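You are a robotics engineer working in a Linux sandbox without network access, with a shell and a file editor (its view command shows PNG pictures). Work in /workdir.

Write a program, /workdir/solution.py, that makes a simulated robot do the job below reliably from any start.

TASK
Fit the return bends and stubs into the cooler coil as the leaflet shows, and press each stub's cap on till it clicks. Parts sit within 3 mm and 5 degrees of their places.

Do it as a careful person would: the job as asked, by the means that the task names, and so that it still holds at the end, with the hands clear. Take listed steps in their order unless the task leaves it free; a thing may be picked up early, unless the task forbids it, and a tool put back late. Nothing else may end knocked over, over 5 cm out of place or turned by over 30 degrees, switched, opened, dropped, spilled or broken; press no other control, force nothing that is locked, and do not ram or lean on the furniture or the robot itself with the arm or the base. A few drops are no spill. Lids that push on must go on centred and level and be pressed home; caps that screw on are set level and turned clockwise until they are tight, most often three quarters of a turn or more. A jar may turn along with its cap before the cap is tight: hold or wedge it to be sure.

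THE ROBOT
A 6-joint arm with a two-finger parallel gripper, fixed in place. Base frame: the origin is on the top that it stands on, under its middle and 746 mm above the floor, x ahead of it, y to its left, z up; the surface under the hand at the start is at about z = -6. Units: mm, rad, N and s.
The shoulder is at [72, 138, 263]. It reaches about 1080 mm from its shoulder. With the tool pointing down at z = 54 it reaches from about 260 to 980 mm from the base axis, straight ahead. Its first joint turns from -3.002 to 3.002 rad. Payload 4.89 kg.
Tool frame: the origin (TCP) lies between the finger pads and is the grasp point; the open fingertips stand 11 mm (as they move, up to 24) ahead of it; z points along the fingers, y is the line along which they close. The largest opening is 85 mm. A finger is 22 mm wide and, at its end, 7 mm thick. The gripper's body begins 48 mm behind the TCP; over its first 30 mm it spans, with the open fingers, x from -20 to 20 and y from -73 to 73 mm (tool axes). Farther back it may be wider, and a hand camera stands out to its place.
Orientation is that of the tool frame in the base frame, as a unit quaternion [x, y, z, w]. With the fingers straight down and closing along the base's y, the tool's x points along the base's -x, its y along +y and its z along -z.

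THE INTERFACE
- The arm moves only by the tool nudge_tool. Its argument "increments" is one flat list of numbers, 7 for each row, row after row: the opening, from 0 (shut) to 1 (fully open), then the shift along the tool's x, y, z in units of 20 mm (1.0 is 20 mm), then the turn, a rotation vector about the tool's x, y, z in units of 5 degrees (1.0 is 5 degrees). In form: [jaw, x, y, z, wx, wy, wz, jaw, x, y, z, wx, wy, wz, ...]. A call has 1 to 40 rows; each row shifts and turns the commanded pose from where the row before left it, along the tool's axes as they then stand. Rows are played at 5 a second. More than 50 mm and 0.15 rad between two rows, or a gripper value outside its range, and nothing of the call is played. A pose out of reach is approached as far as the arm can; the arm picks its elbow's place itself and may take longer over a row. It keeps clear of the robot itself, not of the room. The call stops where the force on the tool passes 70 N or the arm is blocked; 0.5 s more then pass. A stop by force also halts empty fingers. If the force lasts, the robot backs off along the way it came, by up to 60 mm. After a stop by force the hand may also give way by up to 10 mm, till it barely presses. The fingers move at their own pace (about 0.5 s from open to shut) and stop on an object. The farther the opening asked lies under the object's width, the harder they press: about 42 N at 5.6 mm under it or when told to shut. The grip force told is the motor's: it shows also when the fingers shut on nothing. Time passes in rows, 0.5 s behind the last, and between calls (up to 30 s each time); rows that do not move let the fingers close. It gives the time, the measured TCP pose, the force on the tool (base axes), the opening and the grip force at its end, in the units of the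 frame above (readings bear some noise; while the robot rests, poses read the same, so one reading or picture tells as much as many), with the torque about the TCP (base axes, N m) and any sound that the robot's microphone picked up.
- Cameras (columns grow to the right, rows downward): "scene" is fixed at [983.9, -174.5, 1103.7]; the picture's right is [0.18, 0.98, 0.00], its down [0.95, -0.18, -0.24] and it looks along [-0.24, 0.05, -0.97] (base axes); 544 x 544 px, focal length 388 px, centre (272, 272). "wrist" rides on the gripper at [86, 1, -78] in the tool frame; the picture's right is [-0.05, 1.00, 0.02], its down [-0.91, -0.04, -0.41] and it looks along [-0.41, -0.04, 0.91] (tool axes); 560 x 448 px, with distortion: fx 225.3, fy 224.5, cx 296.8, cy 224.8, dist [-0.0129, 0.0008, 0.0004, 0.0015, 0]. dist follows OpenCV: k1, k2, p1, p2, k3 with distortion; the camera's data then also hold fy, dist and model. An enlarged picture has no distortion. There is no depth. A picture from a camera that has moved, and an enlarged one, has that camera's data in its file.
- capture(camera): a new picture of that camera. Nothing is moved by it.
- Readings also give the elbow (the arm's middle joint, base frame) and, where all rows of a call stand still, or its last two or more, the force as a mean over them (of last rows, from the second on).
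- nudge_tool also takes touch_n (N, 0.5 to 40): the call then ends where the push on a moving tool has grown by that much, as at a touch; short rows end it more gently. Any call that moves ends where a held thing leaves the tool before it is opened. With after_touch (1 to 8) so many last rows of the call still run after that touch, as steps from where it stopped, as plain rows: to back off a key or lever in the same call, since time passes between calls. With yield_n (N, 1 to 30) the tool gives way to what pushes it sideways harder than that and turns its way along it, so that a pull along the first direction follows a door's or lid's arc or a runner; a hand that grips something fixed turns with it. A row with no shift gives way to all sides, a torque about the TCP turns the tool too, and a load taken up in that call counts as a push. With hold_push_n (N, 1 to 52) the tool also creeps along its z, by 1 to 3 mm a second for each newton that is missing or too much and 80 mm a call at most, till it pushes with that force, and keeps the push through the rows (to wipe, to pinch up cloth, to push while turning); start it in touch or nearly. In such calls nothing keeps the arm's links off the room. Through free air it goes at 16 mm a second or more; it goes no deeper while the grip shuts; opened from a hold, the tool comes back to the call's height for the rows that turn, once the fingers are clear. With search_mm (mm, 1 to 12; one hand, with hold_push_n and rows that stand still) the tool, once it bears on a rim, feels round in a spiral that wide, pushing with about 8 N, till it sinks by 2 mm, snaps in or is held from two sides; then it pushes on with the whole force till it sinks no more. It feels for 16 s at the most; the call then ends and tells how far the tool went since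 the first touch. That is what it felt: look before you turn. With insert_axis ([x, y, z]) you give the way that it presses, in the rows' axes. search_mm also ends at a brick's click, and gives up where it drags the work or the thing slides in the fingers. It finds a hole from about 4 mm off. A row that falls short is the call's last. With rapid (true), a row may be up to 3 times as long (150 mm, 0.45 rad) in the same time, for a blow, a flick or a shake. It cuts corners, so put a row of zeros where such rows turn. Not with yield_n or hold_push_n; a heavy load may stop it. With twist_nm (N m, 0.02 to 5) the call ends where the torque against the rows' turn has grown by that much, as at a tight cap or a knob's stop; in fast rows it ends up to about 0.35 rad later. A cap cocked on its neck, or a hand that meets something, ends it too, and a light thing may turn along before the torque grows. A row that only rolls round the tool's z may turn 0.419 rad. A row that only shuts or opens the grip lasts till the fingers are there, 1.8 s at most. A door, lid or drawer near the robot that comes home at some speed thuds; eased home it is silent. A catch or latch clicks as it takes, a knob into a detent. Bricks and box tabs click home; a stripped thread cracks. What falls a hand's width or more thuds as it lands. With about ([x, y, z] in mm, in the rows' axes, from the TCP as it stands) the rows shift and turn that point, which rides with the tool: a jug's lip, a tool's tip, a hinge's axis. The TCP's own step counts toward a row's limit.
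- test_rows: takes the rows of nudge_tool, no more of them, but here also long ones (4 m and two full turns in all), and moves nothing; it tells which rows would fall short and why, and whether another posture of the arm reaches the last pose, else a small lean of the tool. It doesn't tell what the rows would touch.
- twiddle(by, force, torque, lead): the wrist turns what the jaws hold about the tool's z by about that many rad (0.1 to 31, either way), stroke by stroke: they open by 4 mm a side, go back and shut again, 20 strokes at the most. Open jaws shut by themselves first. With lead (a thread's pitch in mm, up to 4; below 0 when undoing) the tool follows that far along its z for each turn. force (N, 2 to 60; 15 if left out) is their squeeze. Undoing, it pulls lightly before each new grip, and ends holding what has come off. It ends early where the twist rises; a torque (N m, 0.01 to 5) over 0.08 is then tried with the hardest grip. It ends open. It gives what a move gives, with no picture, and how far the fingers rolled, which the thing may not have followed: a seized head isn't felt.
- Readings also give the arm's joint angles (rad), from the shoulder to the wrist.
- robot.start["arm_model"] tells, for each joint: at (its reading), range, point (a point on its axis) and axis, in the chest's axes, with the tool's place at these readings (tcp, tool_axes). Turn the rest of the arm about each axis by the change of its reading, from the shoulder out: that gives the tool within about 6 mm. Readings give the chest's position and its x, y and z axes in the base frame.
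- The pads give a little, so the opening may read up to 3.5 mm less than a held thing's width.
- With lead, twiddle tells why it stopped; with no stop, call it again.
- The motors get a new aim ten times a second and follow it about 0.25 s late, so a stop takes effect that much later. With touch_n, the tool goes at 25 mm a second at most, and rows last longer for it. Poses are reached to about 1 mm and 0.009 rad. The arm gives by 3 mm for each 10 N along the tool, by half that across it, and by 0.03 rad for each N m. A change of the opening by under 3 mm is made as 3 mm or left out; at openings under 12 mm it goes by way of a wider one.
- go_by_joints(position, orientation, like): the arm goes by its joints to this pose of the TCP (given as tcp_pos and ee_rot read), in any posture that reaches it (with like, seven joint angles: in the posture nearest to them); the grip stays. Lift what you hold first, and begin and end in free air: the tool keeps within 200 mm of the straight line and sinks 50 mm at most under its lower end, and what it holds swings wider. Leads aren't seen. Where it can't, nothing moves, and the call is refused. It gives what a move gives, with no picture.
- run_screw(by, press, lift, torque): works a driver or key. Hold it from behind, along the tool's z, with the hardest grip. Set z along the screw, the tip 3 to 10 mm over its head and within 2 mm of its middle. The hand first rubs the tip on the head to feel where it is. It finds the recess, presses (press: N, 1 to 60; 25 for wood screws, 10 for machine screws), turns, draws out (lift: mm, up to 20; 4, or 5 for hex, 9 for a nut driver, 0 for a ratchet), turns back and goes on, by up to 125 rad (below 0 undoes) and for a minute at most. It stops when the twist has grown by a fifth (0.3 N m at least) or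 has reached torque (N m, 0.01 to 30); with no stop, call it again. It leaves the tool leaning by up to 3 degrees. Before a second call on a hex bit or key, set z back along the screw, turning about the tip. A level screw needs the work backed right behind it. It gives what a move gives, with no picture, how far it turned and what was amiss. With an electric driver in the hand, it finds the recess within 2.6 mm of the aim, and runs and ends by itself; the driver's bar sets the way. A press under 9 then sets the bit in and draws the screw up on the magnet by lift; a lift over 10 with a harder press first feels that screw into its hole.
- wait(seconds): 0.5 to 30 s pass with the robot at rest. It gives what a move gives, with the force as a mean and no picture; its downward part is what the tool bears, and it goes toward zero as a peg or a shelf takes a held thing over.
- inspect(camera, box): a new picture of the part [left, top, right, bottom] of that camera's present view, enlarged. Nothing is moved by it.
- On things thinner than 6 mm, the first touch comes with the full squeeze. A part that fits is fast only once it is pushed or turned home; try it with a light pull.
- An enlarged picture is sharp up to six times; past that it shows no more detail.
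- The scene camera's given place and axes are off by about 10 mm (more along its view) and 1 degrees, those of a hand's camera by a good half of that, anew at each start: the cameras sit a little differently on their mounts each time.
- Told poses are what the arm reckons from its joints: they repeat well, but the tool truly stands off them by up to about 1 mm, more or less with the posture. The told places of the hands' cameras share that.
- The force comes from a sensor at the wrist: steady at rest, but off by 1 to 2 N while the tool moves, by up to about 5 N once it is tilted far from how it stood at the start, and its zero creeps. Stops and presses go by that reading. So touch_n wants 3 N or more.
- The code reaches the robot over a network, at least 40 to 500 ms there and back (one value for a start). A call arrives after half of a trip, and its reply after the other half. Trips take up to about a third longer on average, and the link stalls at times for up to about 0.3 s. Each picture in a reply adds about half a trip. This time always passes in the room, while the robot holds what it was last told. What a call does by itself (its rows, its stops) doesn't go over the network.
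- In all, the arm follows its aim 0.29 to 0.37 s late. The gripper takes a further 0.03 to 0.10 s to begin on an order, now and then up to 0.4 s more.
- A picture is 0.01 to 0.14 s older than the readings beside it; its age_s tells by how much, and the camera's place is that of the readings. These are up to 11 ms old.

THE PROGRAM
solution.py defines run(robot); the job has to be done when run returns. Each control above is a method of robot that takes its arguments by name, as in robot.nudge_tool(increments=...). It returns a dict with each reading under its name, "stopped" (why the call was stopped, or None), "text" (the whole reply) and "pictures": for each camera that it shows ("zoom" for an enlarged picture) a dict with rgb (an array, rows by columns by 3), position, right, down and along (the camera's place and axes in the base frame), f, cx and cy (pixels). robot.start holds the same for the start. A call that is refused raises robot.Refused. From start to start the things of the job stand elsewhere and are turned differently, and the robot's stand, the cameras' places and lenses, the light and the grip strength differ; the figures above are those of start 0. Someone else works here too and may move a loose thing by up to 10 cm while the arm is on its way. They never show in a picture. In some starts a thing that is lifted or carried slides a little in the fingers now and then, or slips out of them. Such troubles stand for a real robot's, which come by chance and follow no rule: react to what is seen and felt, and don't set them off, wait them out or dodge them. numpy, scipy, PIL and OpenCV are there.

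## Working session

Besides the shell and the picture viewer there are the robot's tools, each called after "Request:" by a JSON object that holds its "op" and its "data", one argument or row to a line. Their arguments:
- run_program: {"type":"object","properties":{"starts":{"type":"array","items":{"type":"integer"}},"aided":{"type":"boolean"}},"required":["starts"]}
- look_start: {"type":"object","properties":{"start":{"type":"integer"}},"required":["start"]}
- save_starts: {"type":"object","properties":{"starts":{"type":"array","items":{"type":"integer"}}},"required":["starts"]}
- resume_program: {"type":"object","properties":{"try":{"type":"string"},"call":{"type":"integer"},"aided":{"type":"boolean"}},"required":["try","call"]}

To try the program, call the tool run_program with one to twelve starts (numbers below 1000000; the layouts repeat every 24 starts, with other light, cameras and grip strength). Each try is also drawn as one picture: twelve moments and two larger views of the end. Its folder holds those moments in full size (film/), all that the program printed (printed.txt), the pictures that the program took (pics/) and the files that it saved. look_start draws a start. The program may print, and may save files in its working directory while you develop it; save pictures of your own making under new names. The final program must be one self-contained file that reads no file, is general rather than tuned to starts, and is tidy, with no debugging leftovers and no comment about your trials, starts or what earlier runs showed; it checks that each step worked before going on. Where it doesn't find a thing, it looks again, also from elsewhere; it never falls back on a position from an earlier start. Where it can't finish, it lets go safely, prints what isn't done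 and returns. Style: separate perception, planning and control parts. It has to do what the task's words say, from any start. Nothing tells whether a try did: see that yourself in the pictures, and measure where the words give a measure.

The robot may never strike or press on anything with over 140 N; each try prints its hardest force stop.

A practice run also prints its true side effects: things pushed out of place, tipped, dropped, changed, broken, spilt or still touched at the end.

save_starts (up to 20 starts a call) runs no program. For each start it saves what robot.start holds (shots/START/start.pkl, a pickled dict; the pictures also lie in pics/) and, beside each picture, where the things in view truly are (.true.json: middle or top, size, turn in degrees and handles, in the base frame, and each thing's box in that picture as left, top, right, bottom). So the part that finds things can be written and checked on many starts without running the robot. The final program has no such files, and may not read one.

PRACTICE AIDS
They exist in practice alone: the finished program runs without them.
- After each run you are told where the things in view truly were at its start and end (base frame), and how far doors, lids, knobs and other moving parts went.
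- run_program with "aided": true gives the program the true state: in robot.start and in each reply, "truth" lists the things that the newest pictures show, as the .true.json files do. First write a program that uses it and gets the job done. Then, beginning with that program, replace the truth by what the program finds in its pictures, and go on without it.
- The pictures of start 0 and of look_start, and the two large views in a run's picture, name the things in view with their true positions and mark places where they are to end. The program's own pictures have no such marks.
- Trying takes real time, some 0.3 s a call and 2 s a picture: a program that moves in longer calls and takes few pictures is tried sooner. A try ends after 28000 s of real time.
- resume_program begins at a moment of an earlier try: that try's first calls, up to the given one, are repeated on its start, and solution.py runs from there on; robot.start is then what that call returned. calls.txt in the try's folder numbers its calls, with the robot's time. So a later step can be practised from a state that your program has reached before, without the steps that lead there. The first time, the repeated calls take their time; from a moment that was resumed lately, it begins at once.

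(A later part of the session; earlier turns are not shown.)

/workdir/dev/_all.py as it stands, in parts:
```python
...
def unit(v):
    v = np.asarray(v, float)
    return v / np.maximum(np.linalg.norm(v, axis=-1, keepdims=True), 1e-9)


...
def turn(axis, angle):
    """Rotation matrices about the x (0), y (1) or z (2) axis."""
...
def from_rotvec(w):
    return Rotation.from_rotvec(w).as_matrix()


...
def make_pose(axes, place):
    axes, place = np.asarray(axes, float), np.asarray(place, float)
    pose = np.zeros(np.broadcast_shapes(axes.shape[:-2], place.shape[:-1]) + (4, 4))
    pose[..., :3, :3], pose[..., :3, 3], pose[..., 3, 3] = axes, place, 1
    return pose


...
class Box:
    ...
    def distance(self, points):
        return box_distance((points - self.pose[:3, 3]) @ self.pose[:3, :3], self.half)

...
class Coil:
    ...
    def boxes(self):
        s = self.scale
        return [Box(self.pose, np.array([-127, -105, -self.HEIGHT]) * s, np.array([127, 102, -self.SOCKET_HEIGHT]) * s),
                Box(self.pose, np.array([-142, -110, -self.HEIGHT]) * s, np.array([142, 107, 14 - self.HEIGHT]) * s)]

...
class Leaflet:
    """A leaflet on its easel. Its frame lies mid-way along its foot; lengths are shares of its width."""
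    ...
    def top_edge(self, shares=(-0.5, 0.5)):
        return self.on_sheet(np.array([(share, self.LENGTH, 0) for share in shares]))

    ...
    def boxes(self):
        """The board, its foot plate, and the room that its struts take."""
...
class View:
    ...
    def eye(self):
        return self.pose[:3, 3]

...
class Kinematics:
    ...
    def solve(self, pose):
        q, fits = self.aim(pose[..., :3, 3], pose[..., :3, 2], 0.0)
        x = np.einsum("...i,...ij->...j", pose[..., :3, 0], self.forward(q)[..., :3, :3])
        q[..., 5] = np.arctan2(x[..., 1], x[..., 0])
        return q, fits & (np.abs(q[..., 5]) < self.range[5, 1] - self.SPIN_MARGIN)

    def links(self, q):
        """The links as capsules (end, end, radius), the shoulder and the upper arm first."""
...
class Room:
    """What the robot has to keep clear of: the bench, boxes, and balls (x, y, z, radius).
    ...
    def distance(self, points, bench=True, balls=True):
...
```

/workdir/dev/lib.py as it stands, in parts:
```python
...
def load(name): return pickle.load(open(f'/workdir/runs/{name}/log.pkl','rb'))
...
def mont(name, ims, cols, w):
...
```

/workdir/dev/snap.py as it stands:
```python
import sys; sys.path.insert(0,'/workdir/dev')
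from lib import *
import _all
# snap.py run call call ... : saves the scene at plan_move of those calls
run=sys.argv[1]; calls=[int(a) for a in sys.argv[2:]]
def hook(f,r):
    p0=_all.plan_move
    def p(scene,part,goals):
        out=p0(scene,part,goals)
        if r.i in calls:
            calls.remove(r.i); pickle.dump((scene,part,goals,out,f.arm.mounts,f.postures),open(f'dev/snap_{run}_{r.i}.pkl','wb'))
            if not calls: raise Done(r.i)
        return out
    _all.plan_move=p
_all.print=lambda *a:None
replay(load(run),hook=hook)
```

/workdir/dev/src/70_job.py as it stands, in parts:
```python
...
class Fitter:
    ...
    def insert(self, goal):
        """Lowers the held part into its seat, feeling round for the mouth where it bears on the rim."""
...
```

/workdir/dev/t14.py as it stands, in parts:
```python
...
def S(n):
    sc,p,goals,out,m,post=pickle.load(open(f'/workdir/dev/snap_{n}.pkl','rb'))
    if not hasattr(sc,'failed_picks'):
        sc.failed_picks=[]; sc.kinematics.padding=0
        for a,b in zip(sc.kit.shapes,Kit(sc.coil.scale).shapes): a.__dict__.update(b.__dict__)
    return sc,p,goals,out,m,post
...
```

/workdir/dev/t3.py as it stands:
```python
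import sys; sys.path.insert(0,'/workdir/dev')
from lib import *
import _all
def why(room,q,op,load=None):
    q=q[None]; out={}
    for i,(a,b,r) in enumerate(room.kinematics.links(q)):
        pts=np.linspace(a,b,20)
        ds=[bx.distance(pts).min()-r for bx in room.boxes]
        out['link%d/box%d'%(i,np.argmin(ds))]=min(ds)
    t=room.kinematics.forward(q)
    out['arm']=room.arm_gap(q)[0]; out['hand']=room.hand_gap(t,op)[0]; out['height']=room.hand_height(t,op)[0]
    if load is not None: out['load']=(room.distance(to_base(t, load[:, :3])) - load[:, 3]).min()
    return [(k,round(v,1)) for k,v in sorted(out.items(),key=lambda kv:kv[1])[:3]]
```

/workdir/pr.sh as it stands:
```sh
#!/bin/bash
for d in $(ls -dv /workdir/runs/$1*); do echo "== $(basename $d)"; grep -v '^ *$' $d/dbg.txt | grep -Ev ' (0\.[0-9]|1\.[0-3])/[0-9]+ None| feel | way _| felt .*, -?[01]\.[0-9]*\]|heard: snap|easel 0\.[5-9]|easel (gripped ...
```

Request:
{"op": "run_program", "data": {
  "starts": [8,13,15,18,19,20,21,22,23,3],
  "aided": true
}}

```text
start 8: the program ran to its end; ended at 1127 s after 736 calls; force stops 0; side effects: none; picture: runs/021_start8/film.png
truly, at the start (base frame, mm): long return bend middle [570.0, -511.0, 25.0], turned 56.0 degrees; short return bend middle [-123.0, -625.0, 25.0], turned -100.0 degrees; short return bend middle [156.0, -475.0, 25.0], turned -68.0 degrees; short return bend middle [307.0, -780.0, 25.0], turned 27.0 degrees; long return bend middle [575.0, -730.0, 30.0], turned -54.0 degrees; short return bend middle [43.0, -489.0, 25.0], turned 22.0 degrees; short return bend middle [57.0, -790.0, 25.0], turned -165.0 degrees; short return bend middle [-14.0, -464.0, 25.0], turned 86.0 degrees; long return bend middle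 [485.0, -736.0, 25.0], turned -114.0 degrees; short copper stub middle [802.0, -668.0, 28.0], turned 92.0 degrees; long copper stub middle [697.0, -695.0, 47.0], turned 135.0 degrees; die set leaflet middle [353.0, 100.0, 131.0], turned 146.0 degrees
truly, at the end (base frame, mm): long return bend middle [275.0, -604.0, 103.0], turned 135.0 degrees; short return bend middle [439.0, -650.0, 103.0], turned -89.0 degrees; short return bend middle [415.0, -580.0, 103.0], turned 0.0 degrees; short return bend middle [252.0, -651.0, 103.0], turned 90.0 degrees; long return bend middle [369.0, -697.0, 103.0], turned -44.0 degrees; short return bend middle [321.0, -581.0, 103.0], turned -180.0 degrees; short return bend middle [392.0, -650.0, 103.0], turned -90.0 degrees; short return bend middle [323.0, -721.0, 103.0], turned -180.0 degrees; long return bend middle [322.0, -650.0, 103.0], turned 45.0 degrees; red stub cap middle [252.0, -722.0, 130.0], turned -76.0 degrees; blue stub cap middle [439.0, -720.0, 158.0], turned -160.0 degrees

start 13: the program ran to its end; ended at 1227 s after 765 calls; force stops 0; side effects: none; picture: runs/021_start13/film.png
truly, at the start (base frame, mm): long return bend middle [887.0, 249.0, 21.0], turned 179.0 degrees; short return bend middle [689.0, -402.0, 21.0], turned -105.0 degrees; short return bend middle [312.0, -381.0, 21.0], turned -35.0 degrees; short return bend middle [567.0, -236.0, 24.0], turned -1.0 degrees; long return bend middle [702.0, 63.0, 21.0], turned -54.0 degrees; short return bend middle [465.0, -516.0, 21.0], turned -31.0 degrees; short return bend middle [521.0, -569.0, 21.0], turned -92.0 degrees; short return bend middle [477.0, -189.0, 21.0], turned 26.0 degrees; long return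 bend middle [1067.0, -6.0, 21.0], turned -128.0 degrees; short copper stub middle [683.0, 11.0, 24.0], turned 165.0 degrees; long copper stub middle [982.0, 96.0, 43.0], turned 82.0 degrees; red stub cap middle [528.0, -127.0, 3.0], turned -135.0 degrees; blue stub cap middle [776.0, 118.0, 3.0], turned -170.0 degrees; coil leaflet middle [488.0, 105.0, 138.0], turned 50.0 degrees; die set leaflet middle [163.0, 415.0, 138.0], turned -135.0 degrees
truly, at the end (base frame, mm): long return bend middle [645.0, -169.0, 101.0], turned -180.0 degrees; short return bend middle [663.0, -220.0, 101.0], turned -44.0 degrees; short return bend middle [764.0, -219.0, 101.0], turned 46.0 degrees; short return bend middle [728.0, -50.0, 101.0], turned 46.0 degrees; long return bend middle [713.0, -169.0, 101.0], turned -89.0 degrees; short return bend middle [796.0, -83.0, 101.0], turned -44.0 degrees; short return bend middle [763.0, -117.0, 101.0], turned -44.0 degrees; short return bend middle [662.0, -118.0, 101.0], turned -134.0 degrees; long return bend middle [780.0, -168.0, 101.0], turned -179.0 degrees; short copper stub middle [714.0, -270.0, 103.0], turned 165.0 degrees; long copper stub middle [848.0, -133.0, 117.0], turned 53.0 degrees; red stub cap middle [714.0, -270.0, 128.0], turned -103.0 degrees; blue stub cap middle [848.0, -133.0, 157.0], turned 175.0 degrees

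start 15: the program ran to its end; ended at 1460 s after 773 calls; force stops 0; side effects: none; picture: runs/021_start15/film.png
truly, at the start (base frame, mm): long return bend middle [800.0, 202.0, 17.0], turned -135.0 degrees; short return bend middle [295.0, -439.0, 17.0], turned -9.0 degrees; short return bend middle [466.0, -249.0, 17.0], turned -42.0 degrees; short return bend middle [522.0, -381.0, 22.0], turned -135.0 degrees; long return bend middle [1108.0, 28.0, 17.0], turned -40.0 degrees; short return bend middle [528.0, -187.0, 17.0], turned 67.0 degrees; short return bend middle [780.0, -324.0, 17.0], turned -15.0 degrees; short return bend middle [360.0, -284.0, 17.0], turned 43.0 degrees; long return bend middle [1077.0, -60.0, 17.0], turned -155.0 degrees; short copper stub middle [926.0, 162.0, 19.0], turned -28.0 degrees; long copper stub middle [945.0, 1.0, 38.0], turned 170.0 degrees; red stub cap middle [571.0, -130.0, -1.0], turned -177.0 degrees; blue stub cap middle [808.0, 73.0, -1.0], turned -23.0 degrees; die set leaflet middle [174.0, 345.0, 125.0], turned -162.0 degrees
truly, at the end (base frame, mm): long return bend middle [627.0, -215.0, 94.0], turned 178.0 degrees; short return bend middle [713.0, -103.0, 94.0], turned 44.0 degrees; short return bend middle [645.0, -166.0, 94.0], turned 43.0 degrees; short return bend middle [743.0, -170.0, 94.0], turned -47.0 degrees; long return bend middle [692.0, -217.0, 94.0], turned -92.0 degrees; short return bend middle [777.0, -138.0, 94.0], turned 133.0 degrees; short return bend middle [641.0, -264.0, 94.0], turned -47.0 degrees; short return bend middle [740.0, -268.0, 94.0], turned -137.0 degrees; long return bend middle [758.0, -219.0, 94.0], turned 178.0 degrees; short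 copper stub middle [689.0, -316.0, 96.0], turned -73.0 degrees; long copper stub middle [825.0, -189.0, 110.0], turned 160.0 degrees; red stub cap middle [689.0, -316.0, 120.0], turned -180.0 degrees; blue stub cap middle [825.0, -189.0, 148.0], turned -22.0 degrees

start 18: the program ran to its end; ended at 992 s after 645 calls; force stops 0; side effects: none; picture: runs/021_start18/film.png
truly, at the start (base frame, mm): long return bend middle [462.0, -147.0, 21.0], turned 92.0 degrees; short return bend middle [701.0, -729.0, 26.0], turned 135.0 degrees; short return bend middle [405.0, -620.0, 21.0], turned 173.0 degrees; short return bend middle [546.0, -671.0, 24.0], turned 27.0 degrees; long return bend middle [807.0, 53.0, 21.0], turned -79.0 degrees; short return bend middle [504.0, -457.0, 21.0], turned -145.0 degrees; short return bend middle [552.0, -759.0, 24.0], turned -125.0 degrees; short return bend middle [433.0, -429.0, 21.0], turned 85.0 degrees; long return bend middle [577.0, 77.0, 21.0], turned 169.0 degrees; short copper stub middle [638.0, -19.0, 29.0], turned -145.0 degrees; long copper stub middle [672.0, -1.0, 44.0], turned 178.0 degrees; red stub cap middle [487.0, -251.0, 1.0], turned -95.0 degrees; blue stub cap middle [513.0, 54.0, 1.0], turned 134.0 degrees; coil leaflet middle [261.0, -379.0, 126.0], turned 83.0 degrees
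truly, at the end (base frame, mm): long return bend middle [596.0, -427.0, 107.0], turned 44.0 degrees; short return bend middle [652.0, -247.0, 107.0], turned 179.0 degrees; short return bend middle [647.0, -454.0, 107.0], turned 178.0 degrees; short return bend middle [572.0, -374.0, 107.0], turned 88.0 degrees; long return bend middle [649.0, -376.0, 107.0], turned -46.0 degrees; short return bend middle [574.0, -271.0, 107.0], turned 89.0 degrees; short return bend middle [651.0, -299.0, 107.0], turned -1.0 degrees; short return bend middle [726.0, -378.0, 107.0], turned 89.0 degrees; long return bend middle [702.0, -326.0, 107.0], turned -136.0 degrees; short copper stub middle [725.0, -455.0, 109.0], turned 155.0 degrees; long copper stub middle [729.0, -249.0, 125.0], turned 163.0 degrees; red stub cap middle [725.0, -455.0, 136.0], turned -109.0 degrees; blue stub cap middle [729.0, -249.0, 167.0], turned 44.0 degrees

start 19: the program ran to its end; ended at 1845 s after 961 calls; force stops 0; side effects: coil bend7 on the floor; picture: runs/021_start19/film.png
truly, at the start (base frame, mm): long return bend middle [339.0, 271.0, 23.0], turned 161.0 degrees; short return bend middle [817.0, -89.0, 23.0], turned 26.0 degrees; short return bend middle [660.0, -311.0, 23.0], turned -148.0 degrees; short return bend middle [921.0, -111.0, 23.0], turned -64.0 degrees; long return bend middle [465.0, -90.0, 23.0], turned 114.0 degrees; short return bend middle [726.0, -408.0, 23.0], turned -101.0 degrees; short return bend middle [498.0, -191.0, 23.0], turned -118.0 degrees; short return bend middle [723.0, 57.0, 23.0], turned -23.0 degrees; long return bend middle [654.0, 139.0, 23.0], turned -31.0 degrees; short copper stub middle [387.0, 102.0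, 30.0], turned -150.0 degrees; long copper stub middle [454.0, 218.0, 44.0], turned -12.0 degrees; red stub cap middle [310.0, -1.0, 4.0], turned 41.0 degrees; blue stub cap middle [414.0, -17.0, 4.0], turned 145.0 degrees; bend rack middle [464.0, 158.0, 5.0], turned 126.0 degrees
truly, at the end (base frame, mm): long return bend middle [665.0, 9.0, 100.0], turned 92.0 degrees; short return bend middle [551.0, -45.0, 100.0], turned -43.0 degrees; short return bend middle [715.0, -6.0, 100.0], turned 137.0 degrees; short return bend middle [582.0, 22.0, 100.0], turned 47.0 degrees; long return bend middle [670.0, -124.0, 100.0], turned 92.0 degrees; short return bend middle [620.0, -109.0, 100.0], turned -43.0 degrees; short return bend middle [616.0, -10.0, 100.0], turned 48.0 degrees; short return bend middle [804.0, 103.0, -736.0], turned -84.0 degrees; long return bend middle [668.0, -57.0, 100.0], turned 3.0 degrees; short copper stub middle [767.0, -54.0, 103.0], turned -145.0 degrees; long copper stub middle [630.0, 74.0, 117.0], turned -27.0 degrees; red stub cap middle [767.0, -54.0, 127.0], turned 43.0 degrees; blue stub cap middle [630.0, 74.0, 155.0], turned -122.0 degrees

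start 20: the program ran to its end; ended at 1821 s after 965 calls; force stops 0; side effects: none; picture: runs/021_start20/film.png
truly, at the start (base frame, mm): long return bend middle [915.0, -103.0, 28.0], turned -164.0 degrees; short return bend middle [353.0, -390.0, 23.0], turned -64.0 degrees; short return bend middle [568.0, -204.0, 23.0], turned 45.0 degrees; short return bend middle [655.0, -391.0, 23.0], turned -61.0 degrees; long return bend middle [720.0, 9.0, 23.0], turned 75.0 degrees; short return bend middle [415.0, -610.0, 23.0], turned -54.0 degrees; short return bend middle [345.0, -499.0, 23.0], turned 116.0 degrees; short return bend middle [427.0, -185.0, 23.0], turned -177.0 degrees; long return bend middle [870.0, 138.0, 23.0], turned 159.0 degrees; short copper stub middle [858.0, -162.0, 30.0], turned -151.0 degrees; long copper stub middle [973.0, -44.0, 45.0], turned 164.0 degrees; red stub cap middle [970.0, 129.0, 5.0], turned 25.0 degrees; blue stub cap middle [823.0, 33.0, 5.0], turned -38.0 degrees; coil leaflet middle [406.0, -12.0, 121.0], turned 46.0 degrees
truly, at the end (base frame, mm): long return bend middle [754.0, -248.0, 102.0], turned 180.0 degrees; short return bend middle [772.0, -164.0, 102.0], turned -46.0 degrees; short return bend middle [637.0, -197.0, 102.0], turned 44.0 degrees; short return bend middle [705.0, -131.0, 102.0], turned 44.0 degrees; long return bend middle [687.0, -248.0, 102.0], turned -91.0 degrees; short return bend middle [636.0, -297.0, 102.0], turned -45.0 degrees; short return bend middle [738.0, -198.0, 102.0], turned 134.0 degrees; short return bend middle [737.0, -298.0, 102.0], turned -136.0 degrees; long return bend middle [620.0, -247.0, 102.0], turned 180.0 degrees; short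 copper stub middle [686.0, -348.0, 104.0], turned -66.0 degrees; long copper stub middle [821.0, -215.0, 118.0], turned 75.0 degrees; red stub cap middle [686.0, -348.0, 129.0], turned -141.0 degrees; blue stub cap middle [822.0, -215.0, 157.0], turned -9.0 degrees

start 21: the program ran to its end; ended at 3199 s after 1662 calls; force stops 0; side effects: none; picture: runs/021_start21/film.png
truly, at the start (base frame, mm): long return bend middle [926.0, 249.0, 23.0], turned 37.0 degrees; short return bend middle [581.0, -83.0, 23.0], turned 14.0 degrees; short return bend middle [503.0, -194.0, 23.0], turned 131.0 degrees; short return bend middle [424.0, -350.0, 23.0], turned -69.0 degrees; long return bend middle [689.0, -43.0, 23.0], turned -111.0 degrees; short return bend middle [521.0, -279.0, 23.0], turned -138.0 degrees; short return bend middle [670.0, -392.0, 28.0], turned 47.0 degrees; short return bend middle [576.0, -515.0, 26.0], turned 2.0 degrees; long return bend middle [1080.0, 103.0, 23.0], turned -108.0 degrees; short copper stub middle [902.0, -157.0, 26.0], turned -106.0 degrees; long copper stub middle [963.0, 46.0, 45.0], turned 72.0 degrees; red stub cap middle [775.0, 93.0, 5.0], turned -158.0 degrees; blue stub cap middle [701.0, 32.0, 5.0], turned 174.0 degrees; coil leaflet middle [448.0, 41.0, 138.0], turned 51.0 degrees
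truly, at the end (base frame, mm): long return bend middle [792.0, -183.0, 102.0], turned 3.0 degrees; short return bend middle [734.0, -68.0, 102.0], turned 48.0 degrees; short return bend middle [777.0, -234.0, 102.0], turned -132.0 degrees; short return bend middle [671.0, -139.0, 102.0], turned 48.0 degrees; long return bend middle [724.0, -186.0, 102.0], turned -87.0 degrees; short return bend middle [804.0, -98.0, 102.0], turned 138.0 degrees; short return bend middle [677.0, -239.0, 102.0], turned 137.0 degrees; short return bend middle [772.0, -133.0, 102.0], turned -42.0 degrees; long return bend middle [657.0, -190.0, 102.0], turned 3.0 degrees; short copper stub middle [901.0, -155.0, 26.0], turned -99.0 degrees; long copper stub middle [857.0, -146.0, 119.0], turned 137.0 degrees; red stub cap middle [775.0, 93.0, 5.0], turned -158.0 degrees; blue stub cap middle [857.0, -146.0, 158.0], turned 175.0 degrees

start 22: the program ran to its end; ended at 1166 s after 815 calls; force stops 0; side effects: none; picture: runs/021_start22/film.png
truly, at the start (base frame, mm): long return bend middle [762.0, 132.0, 24.0], turned 44.0 degrees; short return bend middle [511.0, -332.0, 24.0], turned -34.0 degrees; short return bend middle [324.0, -377.0, 24.0], turned 62.0 degrees; short return bend middle [598.0, -447.0, 27.0], turned 69.0 degrees; long return bend middle [771.0, -5.0, 24.0], turned -108.0 degrees; short return bend middle [480.0, -531.0, 29.0], turned -27.0 degrees; short return bend middle [659.0, -136.0, 24.0], turned 60.0 degrees; short return bend middle [402.0, -589.0, 24.0], turned -96.0 degrees; long return bend middle [1100.0, -32.0, 24.0], turned 31.0 degrees; short copper stub middle [877.0, -43.0, 27.0], turned -89.0 degrees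; long copper stub middle [990.0, -120.0, 47.0], turned -27.0 degrees; red stub cap middle [503.0, -274.0, 4.0], turned 69.0 degrees; blue stub cap middle [690.0, -47.0, 4.0], turned -167.0 degrees; coil leaflet middle [502.0, -3.0, 123.0], turned 41.0 degrees
truly, at the end (base frame, mm): long return bend middle [757.0, -318.0, 110.0], turned -4.0 degrees; short return bend middle [735.0, -371.0, 110.0], turned 41.0 degrees; short return bend middle [634.0, -253.0, 110.0], turned -139.0 degrees; short return bend middle [626.0, -363.0, 110.0], turned 131.0 degrees; long return bend middle [612.0, -307.0, 110.0], turned 176.0 degrees; short return bend middle [743.0, -262.0, 110.0], turned -49.0 degrees; short return bend middle [712.0, -186.0, 110.0], turned 40.0 degrees; short return bend middle [782.0, -228.0, 110.0], turned -49.0 degrees; long return bend middle [685.0, -313.0, 110.0], turned 86.0 degrees; short copper stub middle [677.0, -422.0, 113.0], turned -119.0 degrees; long copper stub middle [833.0, -287.0, 128.0], turned -72.0 degrees; red stub cap middle [677.0, -422.0, 140.0], turned 68.0 degrees; blue stub cap middle [833.0, -287.0, 171.0], turned 165.0 degrees

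start 23: the program ran to its end; ended at 1059 s after 697 calls; force stops 0; side effects: none; picture: runs/021_start23/film.png
truly, at the start (base frame, mm): long return bend middle [379.0, 877.0, 17.0], turned -167.0 degrees; short return bend middle [259.0, 203.0, 17.0], turned 5.0 degrees; short return bend middle [211.0, 305.0, 17.0], turned -168.0 degrees; short return bend middle [532.0, 145.0, 17.0], turned -84.0 degrees; long return bend middle [482.0, 776.0, 17.0], turned 103.0 degrees; short return bend middle [238.0, 130.0, 17.0], turned 70.0 degrees; short return bend middle [441.0, 14.0, 17.0], turned 48.0 degrees; short return bend middle [510.0, 356.0, 17.0], turned 80.0 degrees; long return bend middle [211.0, 506.0, 17.0], turned 143.0 degrees; short copper stub middle [199.0, 616.0, 19.0], turned -96.0 degrees; long copper stub middle [353.0, 776.0, 38.0], turned -176.0 degrees; red stub cap middle [205.0, 386.0, -2.0], turned 23.0 degrees; blue stub cap middle [147.0, 781.0, -2.0], turned 60.0 degrees; bend rack middle [417.0, 158.0, -1.0], turned 95.0 degrees
truly, at the end (base frame, mm): long return bend middle [332.0, 367.0, 94.0], turned -130.0 degrees; short return bend middle [305.0, 411.0, 94.0], turned 95.0 degrees; short return bend middle [296.0, 504.0, 94.0], turned -85.0 degrees; short return bend middle [381.0, 347.0, 94.0], turned 5.0 degrees; long return bend middle [417.0, 468.0, 94.0], turned 50.0 degrees; short return bend middle [444.0, 423.0, 94.0], turned -85.0 degrees; short return bend middle [365.0, 534.0, 94.0], turned 5.0 degrees; short return bend middle [368.0, 487.0, 94.0], turned 6.0 degrees; long return bend middle [374.0, 417.0, 94.0], turned 140.0 degrees; short copper stub middle [450.0, 353.0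, 97.0], turned -127.0 degrees; long copper stub middle [435.0, 540.0, 111.0], turned 179.0 degrees; red stub cap middle [450.0, 353.0, 121.0], turned 10.0 degrees; blue stub cap middle [435.0, 540.0, 149.0], turned 30.0 degrees

start 3: the program ran to its end; ended at 3067 s after 1781 calls; force stops 0; side effects: cooler leaflet on the floor; picture: runs/021_start3/film.png
truly, at the start (base frame, mm): long return bend middle [491.0, -100.0, 20.0], turned -67.0 degrees; short return bend middle [722.0, -674.0, 25.0], turned -155.0 degrees; short return bend middle [742.0, -793.0, 20.0], turned 176.0 degrees; short return bend middle [498.0, -791.0, 20.0], turned 4.0 degrees; long return bend middle [816.0, -67.0, 20.0], turned -113.0 degrees; short return bend middle [503.0, -728.0, 20.0], turned -132.0 degrees; short return bend middle [515.0, -397.0, 20.0], turned 107.0 degrees; short return bend middle [516.0, -583.0, 20.0], turned 86.0 degrees; long return bend middle [799.0, -400.0, 20.0], turned -104.0 degrees; short copper stub middle [805.0, 57.0, 22.0], turned -140.0 degrees; long copper stub middle [687.0, -30.0, 42.0], turned -137.0 degrees; red stub cap middle [527.0, -311.0, 1.0], turned -7.0 degrees; blue stub cap middle [458.0, -248.0, 1.0], turned 54.0 degrees; bend rack middle [670.0, -96.0, 2.0], turned 75.0 degrees
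truly, at the end (base frame, mm): long return bend middle [720.0, -372.0, 99.0], turned 43.0 degrees; short return bend middle [603.0, -318.0, 99.0], turned 87.0 degrees; short return bend middle [667.0, -489.0, 99.0], turned 177.0 degrees; short return bend middle [742.0, -420.0, 99.0], turned -92.0 degrees; long return bend middle [670.0, -418.0, 99.0], turned 132.0 degrees; short return bend middle [598.0, -414.0, 99.0], turned -93.0 degrees; short return bend middle [673.0, -346.0, 99.0], turned 178.0 degrees; short return bend middle [675.0, -298.0, 99.0], turned 177.0 degrees; long return bend middle [620.0, -463.0, 99.0], turned 42.0 degrees; short copper stub middle [739.0, -492.0, 102.0], turned 132.0 degrees; long copper stub middle [747.0, -301.0, 116.0], turned -152.0 degrees; red stub cap middle [741.0, -496.0, 141.0], turned 33.0 degrees; blue stub cap middle [747.0, -301.0, 155.0], turned 112.0 degrees
```

```bash
cd /workdir && ./pr.sh 021 34
```

```text
== 021_start3
#41 easel 0.47 [-244.78, -453.96, 4.63]
#124 plan long bend [799, -400, 19] 1.8/7 1.7/15
#140 set down [478.06, 60.11, 20.01]
   #233 [] stopped in row 7: the held thing left the tool [487.5, -69.0, 70.9]
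#244 rescan [487, -69, 70] [3, 6, 1, 1, 1, 1]long bend[484 -16   1] m0.89 t90
#256 examined long bend [484.27, -15.91, 0.83] 0.95 tilt 90.49 moved 0.55
#265 rescan [687, -29, 41] [3, 6, 1, 1, 1, 1]long bend[484 -15   0] m0.95 t90
#277 examined long bend [484.36, -16.16, 0.59] 0.98 tilt 90.73 moved 0.42
#277 plan long bend [484, -16, 0] None None
#294 set down [696.74, 113.56, -0.11]
#308 examined long bend [697.07, 113.47, 0.85] 0.94 tilt 90.91 moved 1.76
#308 plan long bend [697, 113, 0] None None
#320 set down [750.68, 128.91, 0.64]
#334 examined long bend [750.59, 123.28, 0.78] 0.97 tilt 90.3 moved 5.76
#334 plan long bend [750, 123, 0] None 4.1/30
   #345 [] stopped in row 14: the held thing left the tool [708.8, 78.2, 47.3]
#356 rescan [708, 78, 47] [3, 6, 1, 1, 1, 1]long bend[708 105   1] m0.90 t89
#368 examined long bend [707.92, 105.3, 0.67] 0.95 tilt 91.3 moved 1.2
#368 plan long bend [707, 105, 0] None 3.4/38
#381 set down [516.1, 103.14, 19.62]
#422 plan short bend [741, -792, 19] None None
#440 shift easel 0 [416.2, -297.6, -6.78, 1.52, 435.8] None
#458 shift easel 0 [416.2, -297.6, -6.78, 1.52, 435.8] None
#458 clearing []
Looking again: the short bend is out of reach.
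#476 plan short bend [721, -673, 25] None None
#494 shift easel 0 [416.2, -297.6, -6.78, 1.52, 435.8] None
#512 shift easel 0 [416.2, -297.6, -6.78, 1.52, 435.8] None
#512 clearing []
Looking again: the short bend is out of reach.
#530 plan short bend [497, -790, 19] None None
#548 shift easel 0 [416.2, -297.6, -6.78, 1.52, 435.8] None
#566 shift easel 0 [416.2, -297.6, -6.78, 1.52, 435.8] None
#566 clearing []
== 021_start8
#56 no view [239.76, -64.47, 0.05] the camera can't be brought to look at a place
#56 shift easel 1 [411.28, 181.66, 0.05, 2.53, 416.06] (array([5.4255e+02, 9.0190e+01, 5.0000e-02, 2.5300e+00, 4.1606e+02]), False)
#144 survey [3, 6, 1, 1, 1, 1]long stub[ 698 -693   45] m0.67 t1
#189 plan long bend [485, -735, 23] 2.2/30 1.8/15
#206 set down [258.66, -451.45, 24.52]
#551 examined long stub [697.85, -694.78, 45.83] 0.77 tilt 0.85 moved 2.56
#597 confirm 0.0 46 [0.0, -0.0, -0.0]
Looking again: the red cap is not where it was.
All parts are fitted.
== 021_start13
#116 survey [3, 6, 1, 1, 1, 1]long stub[981  96  41] m0.67 t0
#124 plan long bend [1066, -5, 21] None None
#142 shift easel 0 [570.24, 34.16, -5.2, 0.87, 451.27] (array([ 5.5560e+02,  1.0382e+02, -5.2000e+00,  3.1000e-01,  4.5127e+02]), True)
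   #436 [] stopped in row 8: the held thing left the tool [591.5, -106.3, 114.0]
#447 rescan [591, -106, 114] [3, 6, 1, 1, 1, 1]short bend[639 -61   2] m0.78 t89 long stub[981  96  41] m0.67 t0
#459 examined short bend [639.34, -61.11, 2.0] 0.87 tilt 90.9 moved 2.04
#459 plan short bend [639, -61, 2] 7.9/37 3.8/37
#472 set down [567.71, -20.45, 20.7]
All parts are fitted.
== 021_start15
#141 plan long bend [1108, 28, 16] None None
#159 shift easel 0 [510.25, -82.17, -9.17, 0.84, 424.2] (array([483.93,  57.3 ,  -9.17,  -0.  , 424.2 ]), True)
#186 plan long bend [1107, 28, 17] 2.1/38 1.6/45
#202 set down [350.58, -556.1, 17.22]
#337  felt [1.35, 1.96, -2.07]
#435  felt [1.42, -0.12, -3.15]
#572 examined long stub [945.66, 1.3, 37.25] 0.75 tilt 0.46 moved 3.27
#634 examined blue cap [825.17, -188.34, 149.28] 0.61 tilt 0.41 moved 1.51
Looking again: the blue cap does not sit right.
#644 rescan [808, 73, -2] [3, 6, 1, 1, 1, 1]blue cap[ 825 -188  149] m0.61 t0
#684 examined blue cap [824.86, -188.78, 149.18] 0.75 tilt 0.4 moved 1.44
All parts are fitted.
== 021_start18
#116 survey [3, 6, 1, 1, 1, 1]long stub[671  -1  42] m0.65 t0
#468 examined short stub [637.72, -19.47, 27.59] 0.77 tilt 0.72 moved 0.69
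#479 confirm 0.59 38 [-0.04, 0.94, -0.01]
#509 examined long stub [671.92, -1.12, 42.43] 0.77 tilt 1.12 moved 1.04
All parts are fitted.
== 021_start19
#116 survey [3, 6, 1, 1, 0, 1]short bend[ 920 -113   22] m0.69 t1 short stub[386 102  30] m0.68 t0
#210 pressed [2.08, 0.38, -0.15] [-7.5, 6.1, 47.9] []
#382 rescan [920, -113, 22] [3, 6, 1, 1, 0, 1]short stub[386 102  30] m0.68 t0
#428 plan short bend [722, 56, 22] 2.3/30 1.8/23
   #436 [] stopped in row 5: the held thing left the tool [703.9, 78.9, 139.2]
   #437 ['heard: thud, thud']  [703.9, 78.8, 139.2]
#447 rescan [703, 78, 139] [3, 5, 1, 1, 0, 1]short stub[386 102  30] m0.68 t0
#476  felt [0.68, -0.28, -2.5]
#534 survey [3, 5, 1, 1, 0, 1]long stub[454 217  44] m0.64 t1 short stub[386 102  30] m0.68 t0
#582 survey [3, 5, 1, 1, 0, 1]short stub[386 102  30] m0.67 t0 blue cap[411 -17   5] m0.67 t0
#630 survey [3, 5, 1, 1, 0, 1]
#678 survey [3, 5, 1, 1, 1, 1]
#726 survey [3, 5, 1, 1, 1, 1]
#774 survey [3, 5, 1, 1, 1, 1]short stub[386 102  29] m0.66 t1
#786 examined long stub [453.69, 217.51, 43.29] 0.84 tilt 0.71 moved 3.04
#826 examined short stub [386.35, 101.36, 29.01] 0.79 tilt 1.11 moved 1.42
#838 confirm 0.58 26 [-0.01, -0.09, -0.01]
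#862 examined blue cap [412.65, -16.77, 3.71] 0.87 tilt 9.42 moved 3.13
#927 confirm 0.55 16 [0.01, 0.04, 0.0]
Not fitted: short bend
== 021_start20
#244 plan short bend [654, -390, 22] 1.7/23 1.5/15
#259 set down [231.39, -420.3, 22.72]
#339 plan short bend [567, -203, 23] None None
#357 shift easel 0 [472.62, -74.83, -3.76, 0.82, 392.21] (array([ 5.0799e+02,  3.2680e+01, -3.7600e+00,  4.0000e-01,  3.9221e+02]), True)
#384 plan short bend [567, -203, 23] 6.4/38 3.4/38
   #398 [] stopped in row 7: the held thing left the tool [477.0, -238.1, 55.6]
#409 rescan [477, -238, 55] [3, 6, 1, 1, 1, 1]short bend[ 496 -228    4] m0.84 t91
#421 examined short bend [496.19, -228.79, 4.53] 0.93 tilt 91.1 moved 0.29
#421 plan short bend [496, -228, 4] None None
#435 set down [535.73, -100.2, 4.7]
#449 examined short bend [535.78, -100.16, 4.39] 0.97 tilt 91.57 moved 0.77
#449 plan short bend [535, -100, 4] 7.2/37 None
#468  felt [-1.19, 4.13, 2.69]
#478 examined short bend [632.42, -192.76, 104.56] 0.93 tilt 2.17 moved 7.42
#495 pressed [4.33, -3.66, -4.37] [-1.5, -3.1, 49.3] []
#625 examined short stub [857.66, -161.87, 29.51] 0.77 tilt 1.42 moved 2.46
   #680 [] stopped in row 11: the held thing left the tool [857.5, -152.9, 132.2]
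#691 rescan [857, -152, 132] [3, 6, 1, 1, 1, 1]long stub[ 904 -151   20] m0.93 t90
#703 examined long stub [904.24, -150.94, 21.39] 0.96 tilt 90.13 moved 1.23
#703 plan long stub [904, -150, 21] 2.1/30 2.0/30
#715 set down [555.35, -68.37, 39.62]
#729 examined long stub [554.63, -69.23, 38.95] 0.97 tilt 179.71 moved 1.47
   #780 [] stopped in row 13: the held thing left the tool [752.5, 34.3, 43.3]
#807 confirm 0.41 23 [-0.01, 0.07, -0.0]
Looking again: the blue cap can't be pressed.
#845 examined red cap [739.14, 49.42, 4.81] 0.95 tilt 179.09 moved 3.73
#845 plan red cap [739, 49, 4] None 1.4/38
#864 set down [793.27, 112.49, 6.2]
#878 examined red cap [790.92, 113.26, 6.81] 0.94 tilt 90.23 moved 2.61
#878 plan red cap [790, 113, 6] 1.3/30 1.6/30
#892 set down [593.92, -43.54, 4.91]
All parts are fitted.
== 021_start21
#124 plan long bend [1080, 103, 22] None None
#142 shift easel 0 [531.92, -25.83, -3.6, 0.9, 447.76] (array([ 4.3700e+02,  1.0342e+02, -3.6000e+00,  6.0000e-02,  4.4776e+02]), True)
#170 plan long bend [1080, 103, 23] 1.9/30 1.0/30
#187 set down [784.61, 205.85, 24.24]
#290 plan long bend [688, -42, 23] 1.7/7 1.4/23
#309 set down [548.09, 18.36, 24.25]
#319 examined long bend [546.93, 16.6, 23.4] 0.98 tilt 0.18 moved 3.63
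#569 examined long stub [962.93, 45.9, 43.86] 0.78 tilt 0.21 moved 1.08
#605 plan short stub [902, -157, 24] None None
#605 clearing [('long stub', array([ 856, -145,  117]))]
#613 plan long stub [856, -145, 117] None 0.4/0
#626 set down [395.69, -482.7, 38.82]
#645 confirm: unseen
   #646 [] stopped in row 5: the held thing left the tool [898.8, -163.4, 81.0]
#709 plan short stub [900, -154, 24] None None
#709 clearing [('long stub', array([ 856, -145,  118]))]
#717 plan long stub [856, -145, 117] None 0.3/0
#730 set down [426.38, -269.73, 38.87]
#778 plan short stub [900, -155, 24] None None
#778 clearing [('long stub', array([ 856, -145,  117]))]
#786 plan long stub [857, -145, 117] None 0.3/0
#804 set down [362.65, -369.86, 38.54]
#857 plan short stub [900, -155, 24] None None
#857 clearing [('long stub', array([ 856, -146,  117]))]
#865 plan long stub [856, -146, 117] None 0.4/0
#885 set down [401.62, -488.24, 38.59]
#933 plan short stub [900, -155, 25] None None
#933 clearing [('long stub', array([ 856, -145,  117]))]
#941 plan long stub [856, -145, 117] None 0.3/0
#960 set down [382.47, -279.54, 39.37]
#1009 plan short stub [900, -155, 24] None None
#1009 clearing [('long stub', array([ 856, -145,  118]))]
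#1017 plan long stub [856, -145, 117] None 0.3/0
#1038 set down [356.85, -376.35, 38.89]
== 021_start22
#59 shift easel 1 [173.32, 382.96, -3.37, 4.08, 405.04] (array([208.9 , 431.28,  -3.37,  -2.21, 405.04]), True)
#153 survey [3, 6, 1, 1, 0, 1]
#161 plan long bend [1100, -31, 25] 2.4/38 2.5/38
#179 set down [282.14, -518.89, 25.3]
#530 examined long stub [990.83, -120.19, 47.58] 0.78 tilt 0.79 moved 3.46
#613 confirm 0.0 42 [0.0, 0.0, 0.0]
Looking again: the blue cap is not where it was.
#624 rescan [689, -47, 3] [3, 6, 1, 1, 0, 1]
#782 recheck short stub 0.49
#794 examined short stub [677.29, -422.26, 113.8] 0.65 tilt 0.18 moved 1.43
All parts are fitted.
== 021_start23
#41 easel 0.36 [-431.26, 426.58, 3.99]
#44 easel 0.34 [-430.12, 426.75, 3.98]
#47 easel 0.35 [-433.13, 425.69, 3.99]
#130 plan long bend [378, 876, 15] 1.7/15 1.2/23
#144 set down [40.78, 759.33, 15.89]
#266 plan short bend [509, 356, 15] 1.4/7 1.4/15
#287 set down [502.0, -66.14, 15.97]
#538  felt [4.15, 1.72, -3.07]
All parts are fitted.
```

```bash
cd /workdir && grep -v -e " way " -e "clearing \[\]" runs/021_start3/dbg.txt | sed -n '38,400p' | grep -v -e "435.8\] None" -e "is out of reach" -e "None None" | cut -c1-170 | head -70
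```

```text
#522 rescan [721, -674, 24] [3, 6, 1, 1, 1, 1]
#576 rescan [497, -790, 20] [3, 6, 1, 1, 1, 1]
#584 plan short bend [503, -728, 19] 1.8/15 1.7/15
#596 confirm 0.87 57 [-0.17, 2.38, 0.56]
   #597 [] stopped in row 3: the arm was blocked (forearm on something outside) [491.7, 27.0, 77.0]
   #598 [] stopped in row 1: the arm was blocked (forearm on something outside) [494.3, 25.4, 77.9]
Looking again: the arm stopped (stopped in row 1: the arm was blocked (forearm on something outside); the commanded pose is now the measured one).
#601 confirm 0.73 62 [-0.18, 4.63, 0.65]
#606 set down [470.99, 114.97, 21.53]
#617 rescan [494, 25, 77] [3, 6, 1, 1, 1, 0]
#625 plan short bend [515, -582, 19] 0.4/7 None
#642 confirm 0.86 46 [0.27, 0.42, 2.42]
#649 feel 13.83
#651  felt [-0.1, 0.56, 0.23]
#669 plan short bend [515, -396, 19] 0.2/0 None
#684 feel 7.32
#686  felt [-1.0, 0.67, -0.18]
#704 plan short bend [471, 114, 19] 0.0/0 None
#754 shift easel 0 [416.2, -297.6, -6.78, 1.52, 435.8] (array([ 326.22, -487.86,   -6.78,    1.38,  435.8 ]), True)
#773 easel 0.09 [283.95, -489.74, 1.53]
#776 easel 0.08 [285.38, -457.35, 1.52]
#779 easel 0.06 [285.38, -457.35, 1.52]
#788 easel 0.26 [125.04, -694.24, 1.53]
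#791 easel 0.24 [130.15, -576.09, 1.52]
#794 easel 0.23 [137.44, -435.98, 1.52]
#802 plan short bend [741, -792, 19] 2.1/38 1.3/37
   #806 ['heard: thud']  [735.6, -784.8, 50.0]
   #807 ['heard: thud']  [735.1, -785.7, 50.0]
#821 set down [483.22, -624.49, 20.04]
#831 plan short bend [483, -624, 19] 0.0/0 None
#862 plan short bend [721, -673, 24] 0.6/7 None
#902 plan short bend [497, -790, 19] 0.2/0 None
#917 feel 7.63
#919  felt [1.95, 0.41, -0.47]
#937 plan short stub [804, 56, 20] 0.1/0 None
   #946 [] stopped in row 11: the held thing left the tool [697.6, -542.1, 135.7]
#957 rescan [697, -542, 135] [3, 6, 1, 1, 1, 0]short stub[ 664 -619    6] m0.88 t89
#969 examined short stub [664.55, -619.48, 6.67] 0.85 tilt 89.85 moved 0.48
#973 pinch 10.87 [0.13, -0.56, 9.39]
Looking again: the fingers did not close on the short stub.
#985 rescan [664, -619, 6] [3, 6, 1, 1, 1, 0]short stub[ 670 -621    6] m0.87 t88
#997 examined long stub [687.72, -29.55, 40.96] 0.78 tilt 1.43 moved 2.23
#997 plan long stub [687, -29, 40] 0.1/1 None
#1000 confirm 0.75 102 [-2.26, -0.57, 0.04]
#1038 examined short stub [670.78, -620.83, 6.59] 0.87 tilt 90.02 moved 1.06
#1043 pinch 10.91 [0.26, 0.04, 9.63]
Looking again: the fingers did not close on the short stub.
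#1055 rescan [670, -621, 6] [3, 6, 1, 1, 1, 0]short stub[ 670 -620    6] m0.87 t90
#1067 examined short stub [671.34, -621.16, 5.78] 0.86 tilt 90.59 moved 1.31
#1071 pinch 10.86 [0.62, 0.19, 10.22]
Looking again: the fingers did not close on the short stub.
#1083 rescan [670, -620, 6] [3, 6, 1, 1, 1, 1]short stub[ 671 -622    7] m0.86 t89 blue cap[ 803 -561    3] m0.51 t90
#1095 examined short stub [671.01, -621.68, 6.04] 0.83 tilt 89.27 moved 1.37
#1101 pinch 10.86 [0.13, -0.01, 9.71]
Looking again: the fingers did not close on the short stub.
#1113 rescan [671, -622, 7] [3, 6, 1, 1, 1, 1]short stub[ 671 -621    6] m0.83 t89 blue cap[ 803 -561    3] m0.51 t90
#1125 examined short stub [671.24, -621.79, 6.2] 0.8 tilt 89.78 moved 0.44
#1130 drag [-44.59, -205.21, -0.0] [-0.83, 0.26, 4.36] [0.11, -0.17, -0.41]
#1142 rescan [625, -822, 67] [3, 6, 1, 1, 1, 0]short stub[ 648 -735    5] m0.93 t90
#1154 examined short stub [648.67, -735.47, 6.28] 0.84 tilt 89.96 moved 1.03
#1159 pinch 10.86 [0.77, 1.33, 11.01]
Looking again: the fingers did not close on the short stub.
#1171 rescan [648, -735, 5] [3, 6, 1, 1, 1, 0]short stub[ 648 -735    6] m0.89 t89
#1183 examined short stub [648.9, -735.45, 6.06] 0.9 tilt 89.81 moved 0.45
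#1188 pinch 7.69 [0.04, 0.61, 12.28]
Looking again: the fingers met something beside the short stub.
#1199 rescan [648, -735, 6] [3, 6, 1, 1, 1, 0]short stub[ 648 -735    6] m0.90 t89
#1211 examined short stub [648.85, -735.73, 6.32] 0.86 tilt 89.67 moved 0.43
#1217 pinch 10.86 [0.91, 0.89, 10.96]
Looking again: the fingers did not close on the short stub.
```

View /workdir/runs/021_start3/film.png

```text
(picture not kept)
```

```bash
cd /workdir && python dev/snap.py 021_start3 124 277 308 422 476 530 584 969 >/dev/null; cat dev/t9.py; cat > dev/t15.py <<'E'
from t14 import *
log=load('021_start3'); sc=S('021_start3_584')[0]; K=sc.kinematics
room=Room(K,-1e3,sc.easels[0].boxes()); print(sc.easels[0].top_edge())
def path_of(log,i):
    k=i-1
    while 'ee_rot' not in log[k][2]: k-=1
    o=log[k][2]; P=make_pose(Rotation.from_quat(o['ee_rot']).as_matrix(),o['tcp_pos']); out=[P]
    for r in np.reshape(log[i][1]['increments'],(-1,7)):
        P=P@make_pose(from_rotvec(r[4:]*np.radians(5)),r[1:4]*20); out.append(P)
    return np.array(out)
if __name__=='__main__':
  for i in range(583,598):
    n,kw,o=log[i]
    if n=='inspect': print(i,[(t['centre'],t['yaw']) for t in o['truth'] if t['name']=='coil leaflet']); continue
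    P=path_of(log,i); q=K.solve(P)[0]
    g=np.array([room.distance(np.linspace(a,b,30)).min(0)-r for a,b,r in K.links(q)])
    print(i,len(P),o['tcp_pos'],o['contact_force'],g.min(1).round(),g.argmin(1))
E
cd dev; python t15.py
```

```text
import sys; sys.path.insert(0,'/workdir/dev')
from lib import *
log=load(sys.argv[1]); a,b=int(sys.argv[2]),int(sys.argv[3])
for i in range(a,b+1):
    n,kw,o=log[i]
    if n!='inspect':
        R=Rotation.from_quat(o['ee_rot']).as_matrix()
        print(i,len(kw['increments'])//7,{k:v for k,v in kw.items() if k not in('increments','insert_axis')},o['tcp_pos'],R[:,1],'F',o['contact_force'],'T',o['wrist_torque'],o['opening'],(o['stopped'] or '')[:60])
[[ 247.14 -507.83  268.73]
 [ 267.48  -72.51  268.73]]
583 [([314.0, -294.0, 131.0], 87.0)]
584 [([314.0, -294.0, 131.0], 87.0)]
585 13 [490.9, -715.4, 95.8] [0.4, -1.1, -1.1] [ 77.  12. 193.  56.  82. 114. 200.] [12 12 12 12 12 12 12]
586 2 [491.6, -715.9, 96.4] [0.3, -0.6, -0.7] [ 77.  12. 193.  56.  82. 115. 200.] [1 1 1 0 0 0 0]
587 []
588 10 [500.7, -724.8, 53.4] [-0.2, -1.0, -0.5] [ 77.   3. 163.  33.  83. 105. 198.] [0 9 9 9 0 9 9]
589 2 [500.1, -725.5, 52.3] [-0.1, -0.7, -1.4] [ 78.   3. 163.  33.  85. 105. 198.] [1 1 1 1 1 1 1]
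590 []
591 3 [500.1, -725.5, 52.4] [0.0, -0.9, -0.9] [ 78.   2. 162.  33.  85. 105. 198.] [0 0 0 0 0 0 0]
592 7 [499.2, -725.1, 76.2] [-0.1, -0.7, -1.1] [ 78.   2. 162.  33.  86. 105. 198.] [5 0 0 0 0 0 0]
593 []
594 36 [487.8, 28.7, 80.2] [0.0, -1.3, 1.1] [ 70.   6. 175.  25.  20.  69.  80.] [ 5  0  0  7  6 15 15]
595 2 [487.4, 29.0, 80.0] [-0.2, -1.4, 0.9] [153. 169. 353.  53.  42. 102. 132.] [0 0 0 0 0 0 0]
596 [([358.0, 114.0, 131.0], 97.0)]
597 4 [491.7, 27.0, 77.0] [-0.1, -1.6, 0.2] [153. 168. 342.  45.  34. 100. 128.] [0 3 3 3 3 3 3]
```

```bash
cd /workdir && grep -h -o "blocked ([a-z ]*)" runs/*/dbg.txt runs/*/printed.txt 2>/dev/null | sort | uniq -c; cat > dev/t16.py <<'E'
from t15 import *
e=sc.easels[0]; print(e.middle,np.degrees(e.values[3]))
def true_easel(c,yaw):
    a=np.radians(yaw); return Leaflet(*(np.array([c[0],c[1],e.values[2]])-turn(2,a)@[0,0.23*e.width,0]),a,e.width)
for i in range(594,620):
    n,kw,o=log[i]
    if n=='inspect':
        T=[(t['centre'],t['yaw'],t.get('tilt'),t['size']) for t in o['truth'] if t['name']=='coil leaflet']
        if T: print(i,T)
for i,(c,y) in ((595,([358,114],97)),(597,([358,114],97))):
    room=Room(K,-1e3,true_easel(c,y).boxes()); q=np.array(log[i][2]['joint angles'])[K.JOINTS]
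    for L,(a,b,r) in enumerate(K.links(q[None])):
        P=np.linspace(a[0],b[0],41); d=room.distance(P); k=d.argmin()
        g=unit([room.distance(P[k:k+1]+0.1*v)[0]-d[k] for v in np.eye(3)])
        if L in(3,4): print(i,L,k/40,round(d[k]-r,1),P[k],'dir side',round(-g@turn(2,q[0])[:,1],2),-g)
P=path_of(log,594); q=K.solve(P)[0]; room=Room(K,-1e3,e.boxes())
for k in range(3,12):
    out=[]
    for L in (3,4):
        a,b,r=K.links(q[k:k+1])[L]; X=np.linspace(a[0],b[0],41); d=room.distance(X); out+=[d.argmin()/40,round(d.min()-r)]
    print(k,P[k,:3,3],q[k],out)
E
cd dev; python t16.py
```

```text
      3 blocked (forearm on something outside)
     39 blocked (upper arm on something outside)
[[ 247.14 -507.83  268.73]
 [ 267.48  -72.51  268.73]]
[ 313.9  -292.82   -6.78] 87.32458919784366
596 [([358.0, 114.0, 131.0], 97.0, 0, [436.0, 200.0, 275.0])]
601 [([343.0, 144.0, 131.0], 97.0, 0, [436.0, 200.0, 275.0])]
611 [([337.0, 144.0, 131.0], 96.0, 0, [436.0, 200.0, 275.0])]
614 [([337.0, 144.0, 131.0], 96.0, 0, [436.0, 200.0, 275.0])]
617 [([337.0, 144.0, 131.0], 96.0, 0, [436.0, 200.0, 275.0])]
595 3 1.0 16.1 [ 342.09 -113.42  322.33] dir side -0.05 [-0.28  0.07 -0.96]
595 4 0.15 12.0 [ 340.54 -117.04  322.33] dir side 0.02 [-0.26  0.13 -0.96]
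597 3 1.0 11.4 [ 342.13 -109.48  317.62] dir side -0.12 [-0.31 -0.   -0.95]
597 4 0.125 7.1 [ 339.14 -116.68  317.62] dir side 0.03 [-0.25  0.14 -0.96]
3 [ 450.4  -676.84   85.34] [-1.26  0.83  1.46  2.53  1.44  1.09] [np.float64(0.9), 26, np.float64(0.275), 29]
4 [ 441.66 -665.22  100.11] [-1.27  0.78  1.5   2.52  1.43  1.08] [np.float64(0.975), 30, np.float64(0.3), 24]
5 [ 433.4  -647.4   112.56] [-1.27  0.73  1.56  2.51  1.43  1.03] [np.float64(1.0), 31, np.float64(0.325), 23]
6 [ 430.86 -623.43  115.46] [-1.26  0.68  1.62  2.51  1.44  0.98] [np.float64(1.0), 27, np.float64(0.3), 20]
7 [ 430.59 -599.43  115.85] [-1.25  0.65  1.68  2.51  1.44  0.92] [np.float64(1.0), 25, np.float64(0.25), 20]
8 [ 430.43 -575.43  114.73] [-1.24  0.62  1.73  2.52  1.44  0.86] [np.float64(1.0), 27, np.float64(0.25), 22]
9 [ 430.28 -551.42  112.35] [-1.23  0.59  1.79  2.53  1.45  0.8 ] [np.float64(1.0), 27, np.float64(0.25), 22]
10 [ 430.13 -527.41  109.96] [-1.21  0.56  1.84  2.53  1.45  0.74] [np.float64(1.0), 27, np.float64(0.25), 22]
11 [ 429.98 -503.4   107.59] [-1.2   0.53  1.88  2.53  1.45  0.68] [np.float64(1.0), 27, np.float64(0.25), 22]
```

```bash
cd /workdir && python - <<'E'
import sys; sys.path.insert(0,'dev')
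from lib import *
from PIL import Image
fs=sorted(glob.glob('runs/021_start3/film/*.png'))
mont('seq',[np.array(Image.open(f).convert('RGB'))[:300,x:x+300] for f,x in ((fs[1],220),(fs[4],220),(fs[6],120),(fs[7],220))],2,600)
E
```

```text
(no output)
```

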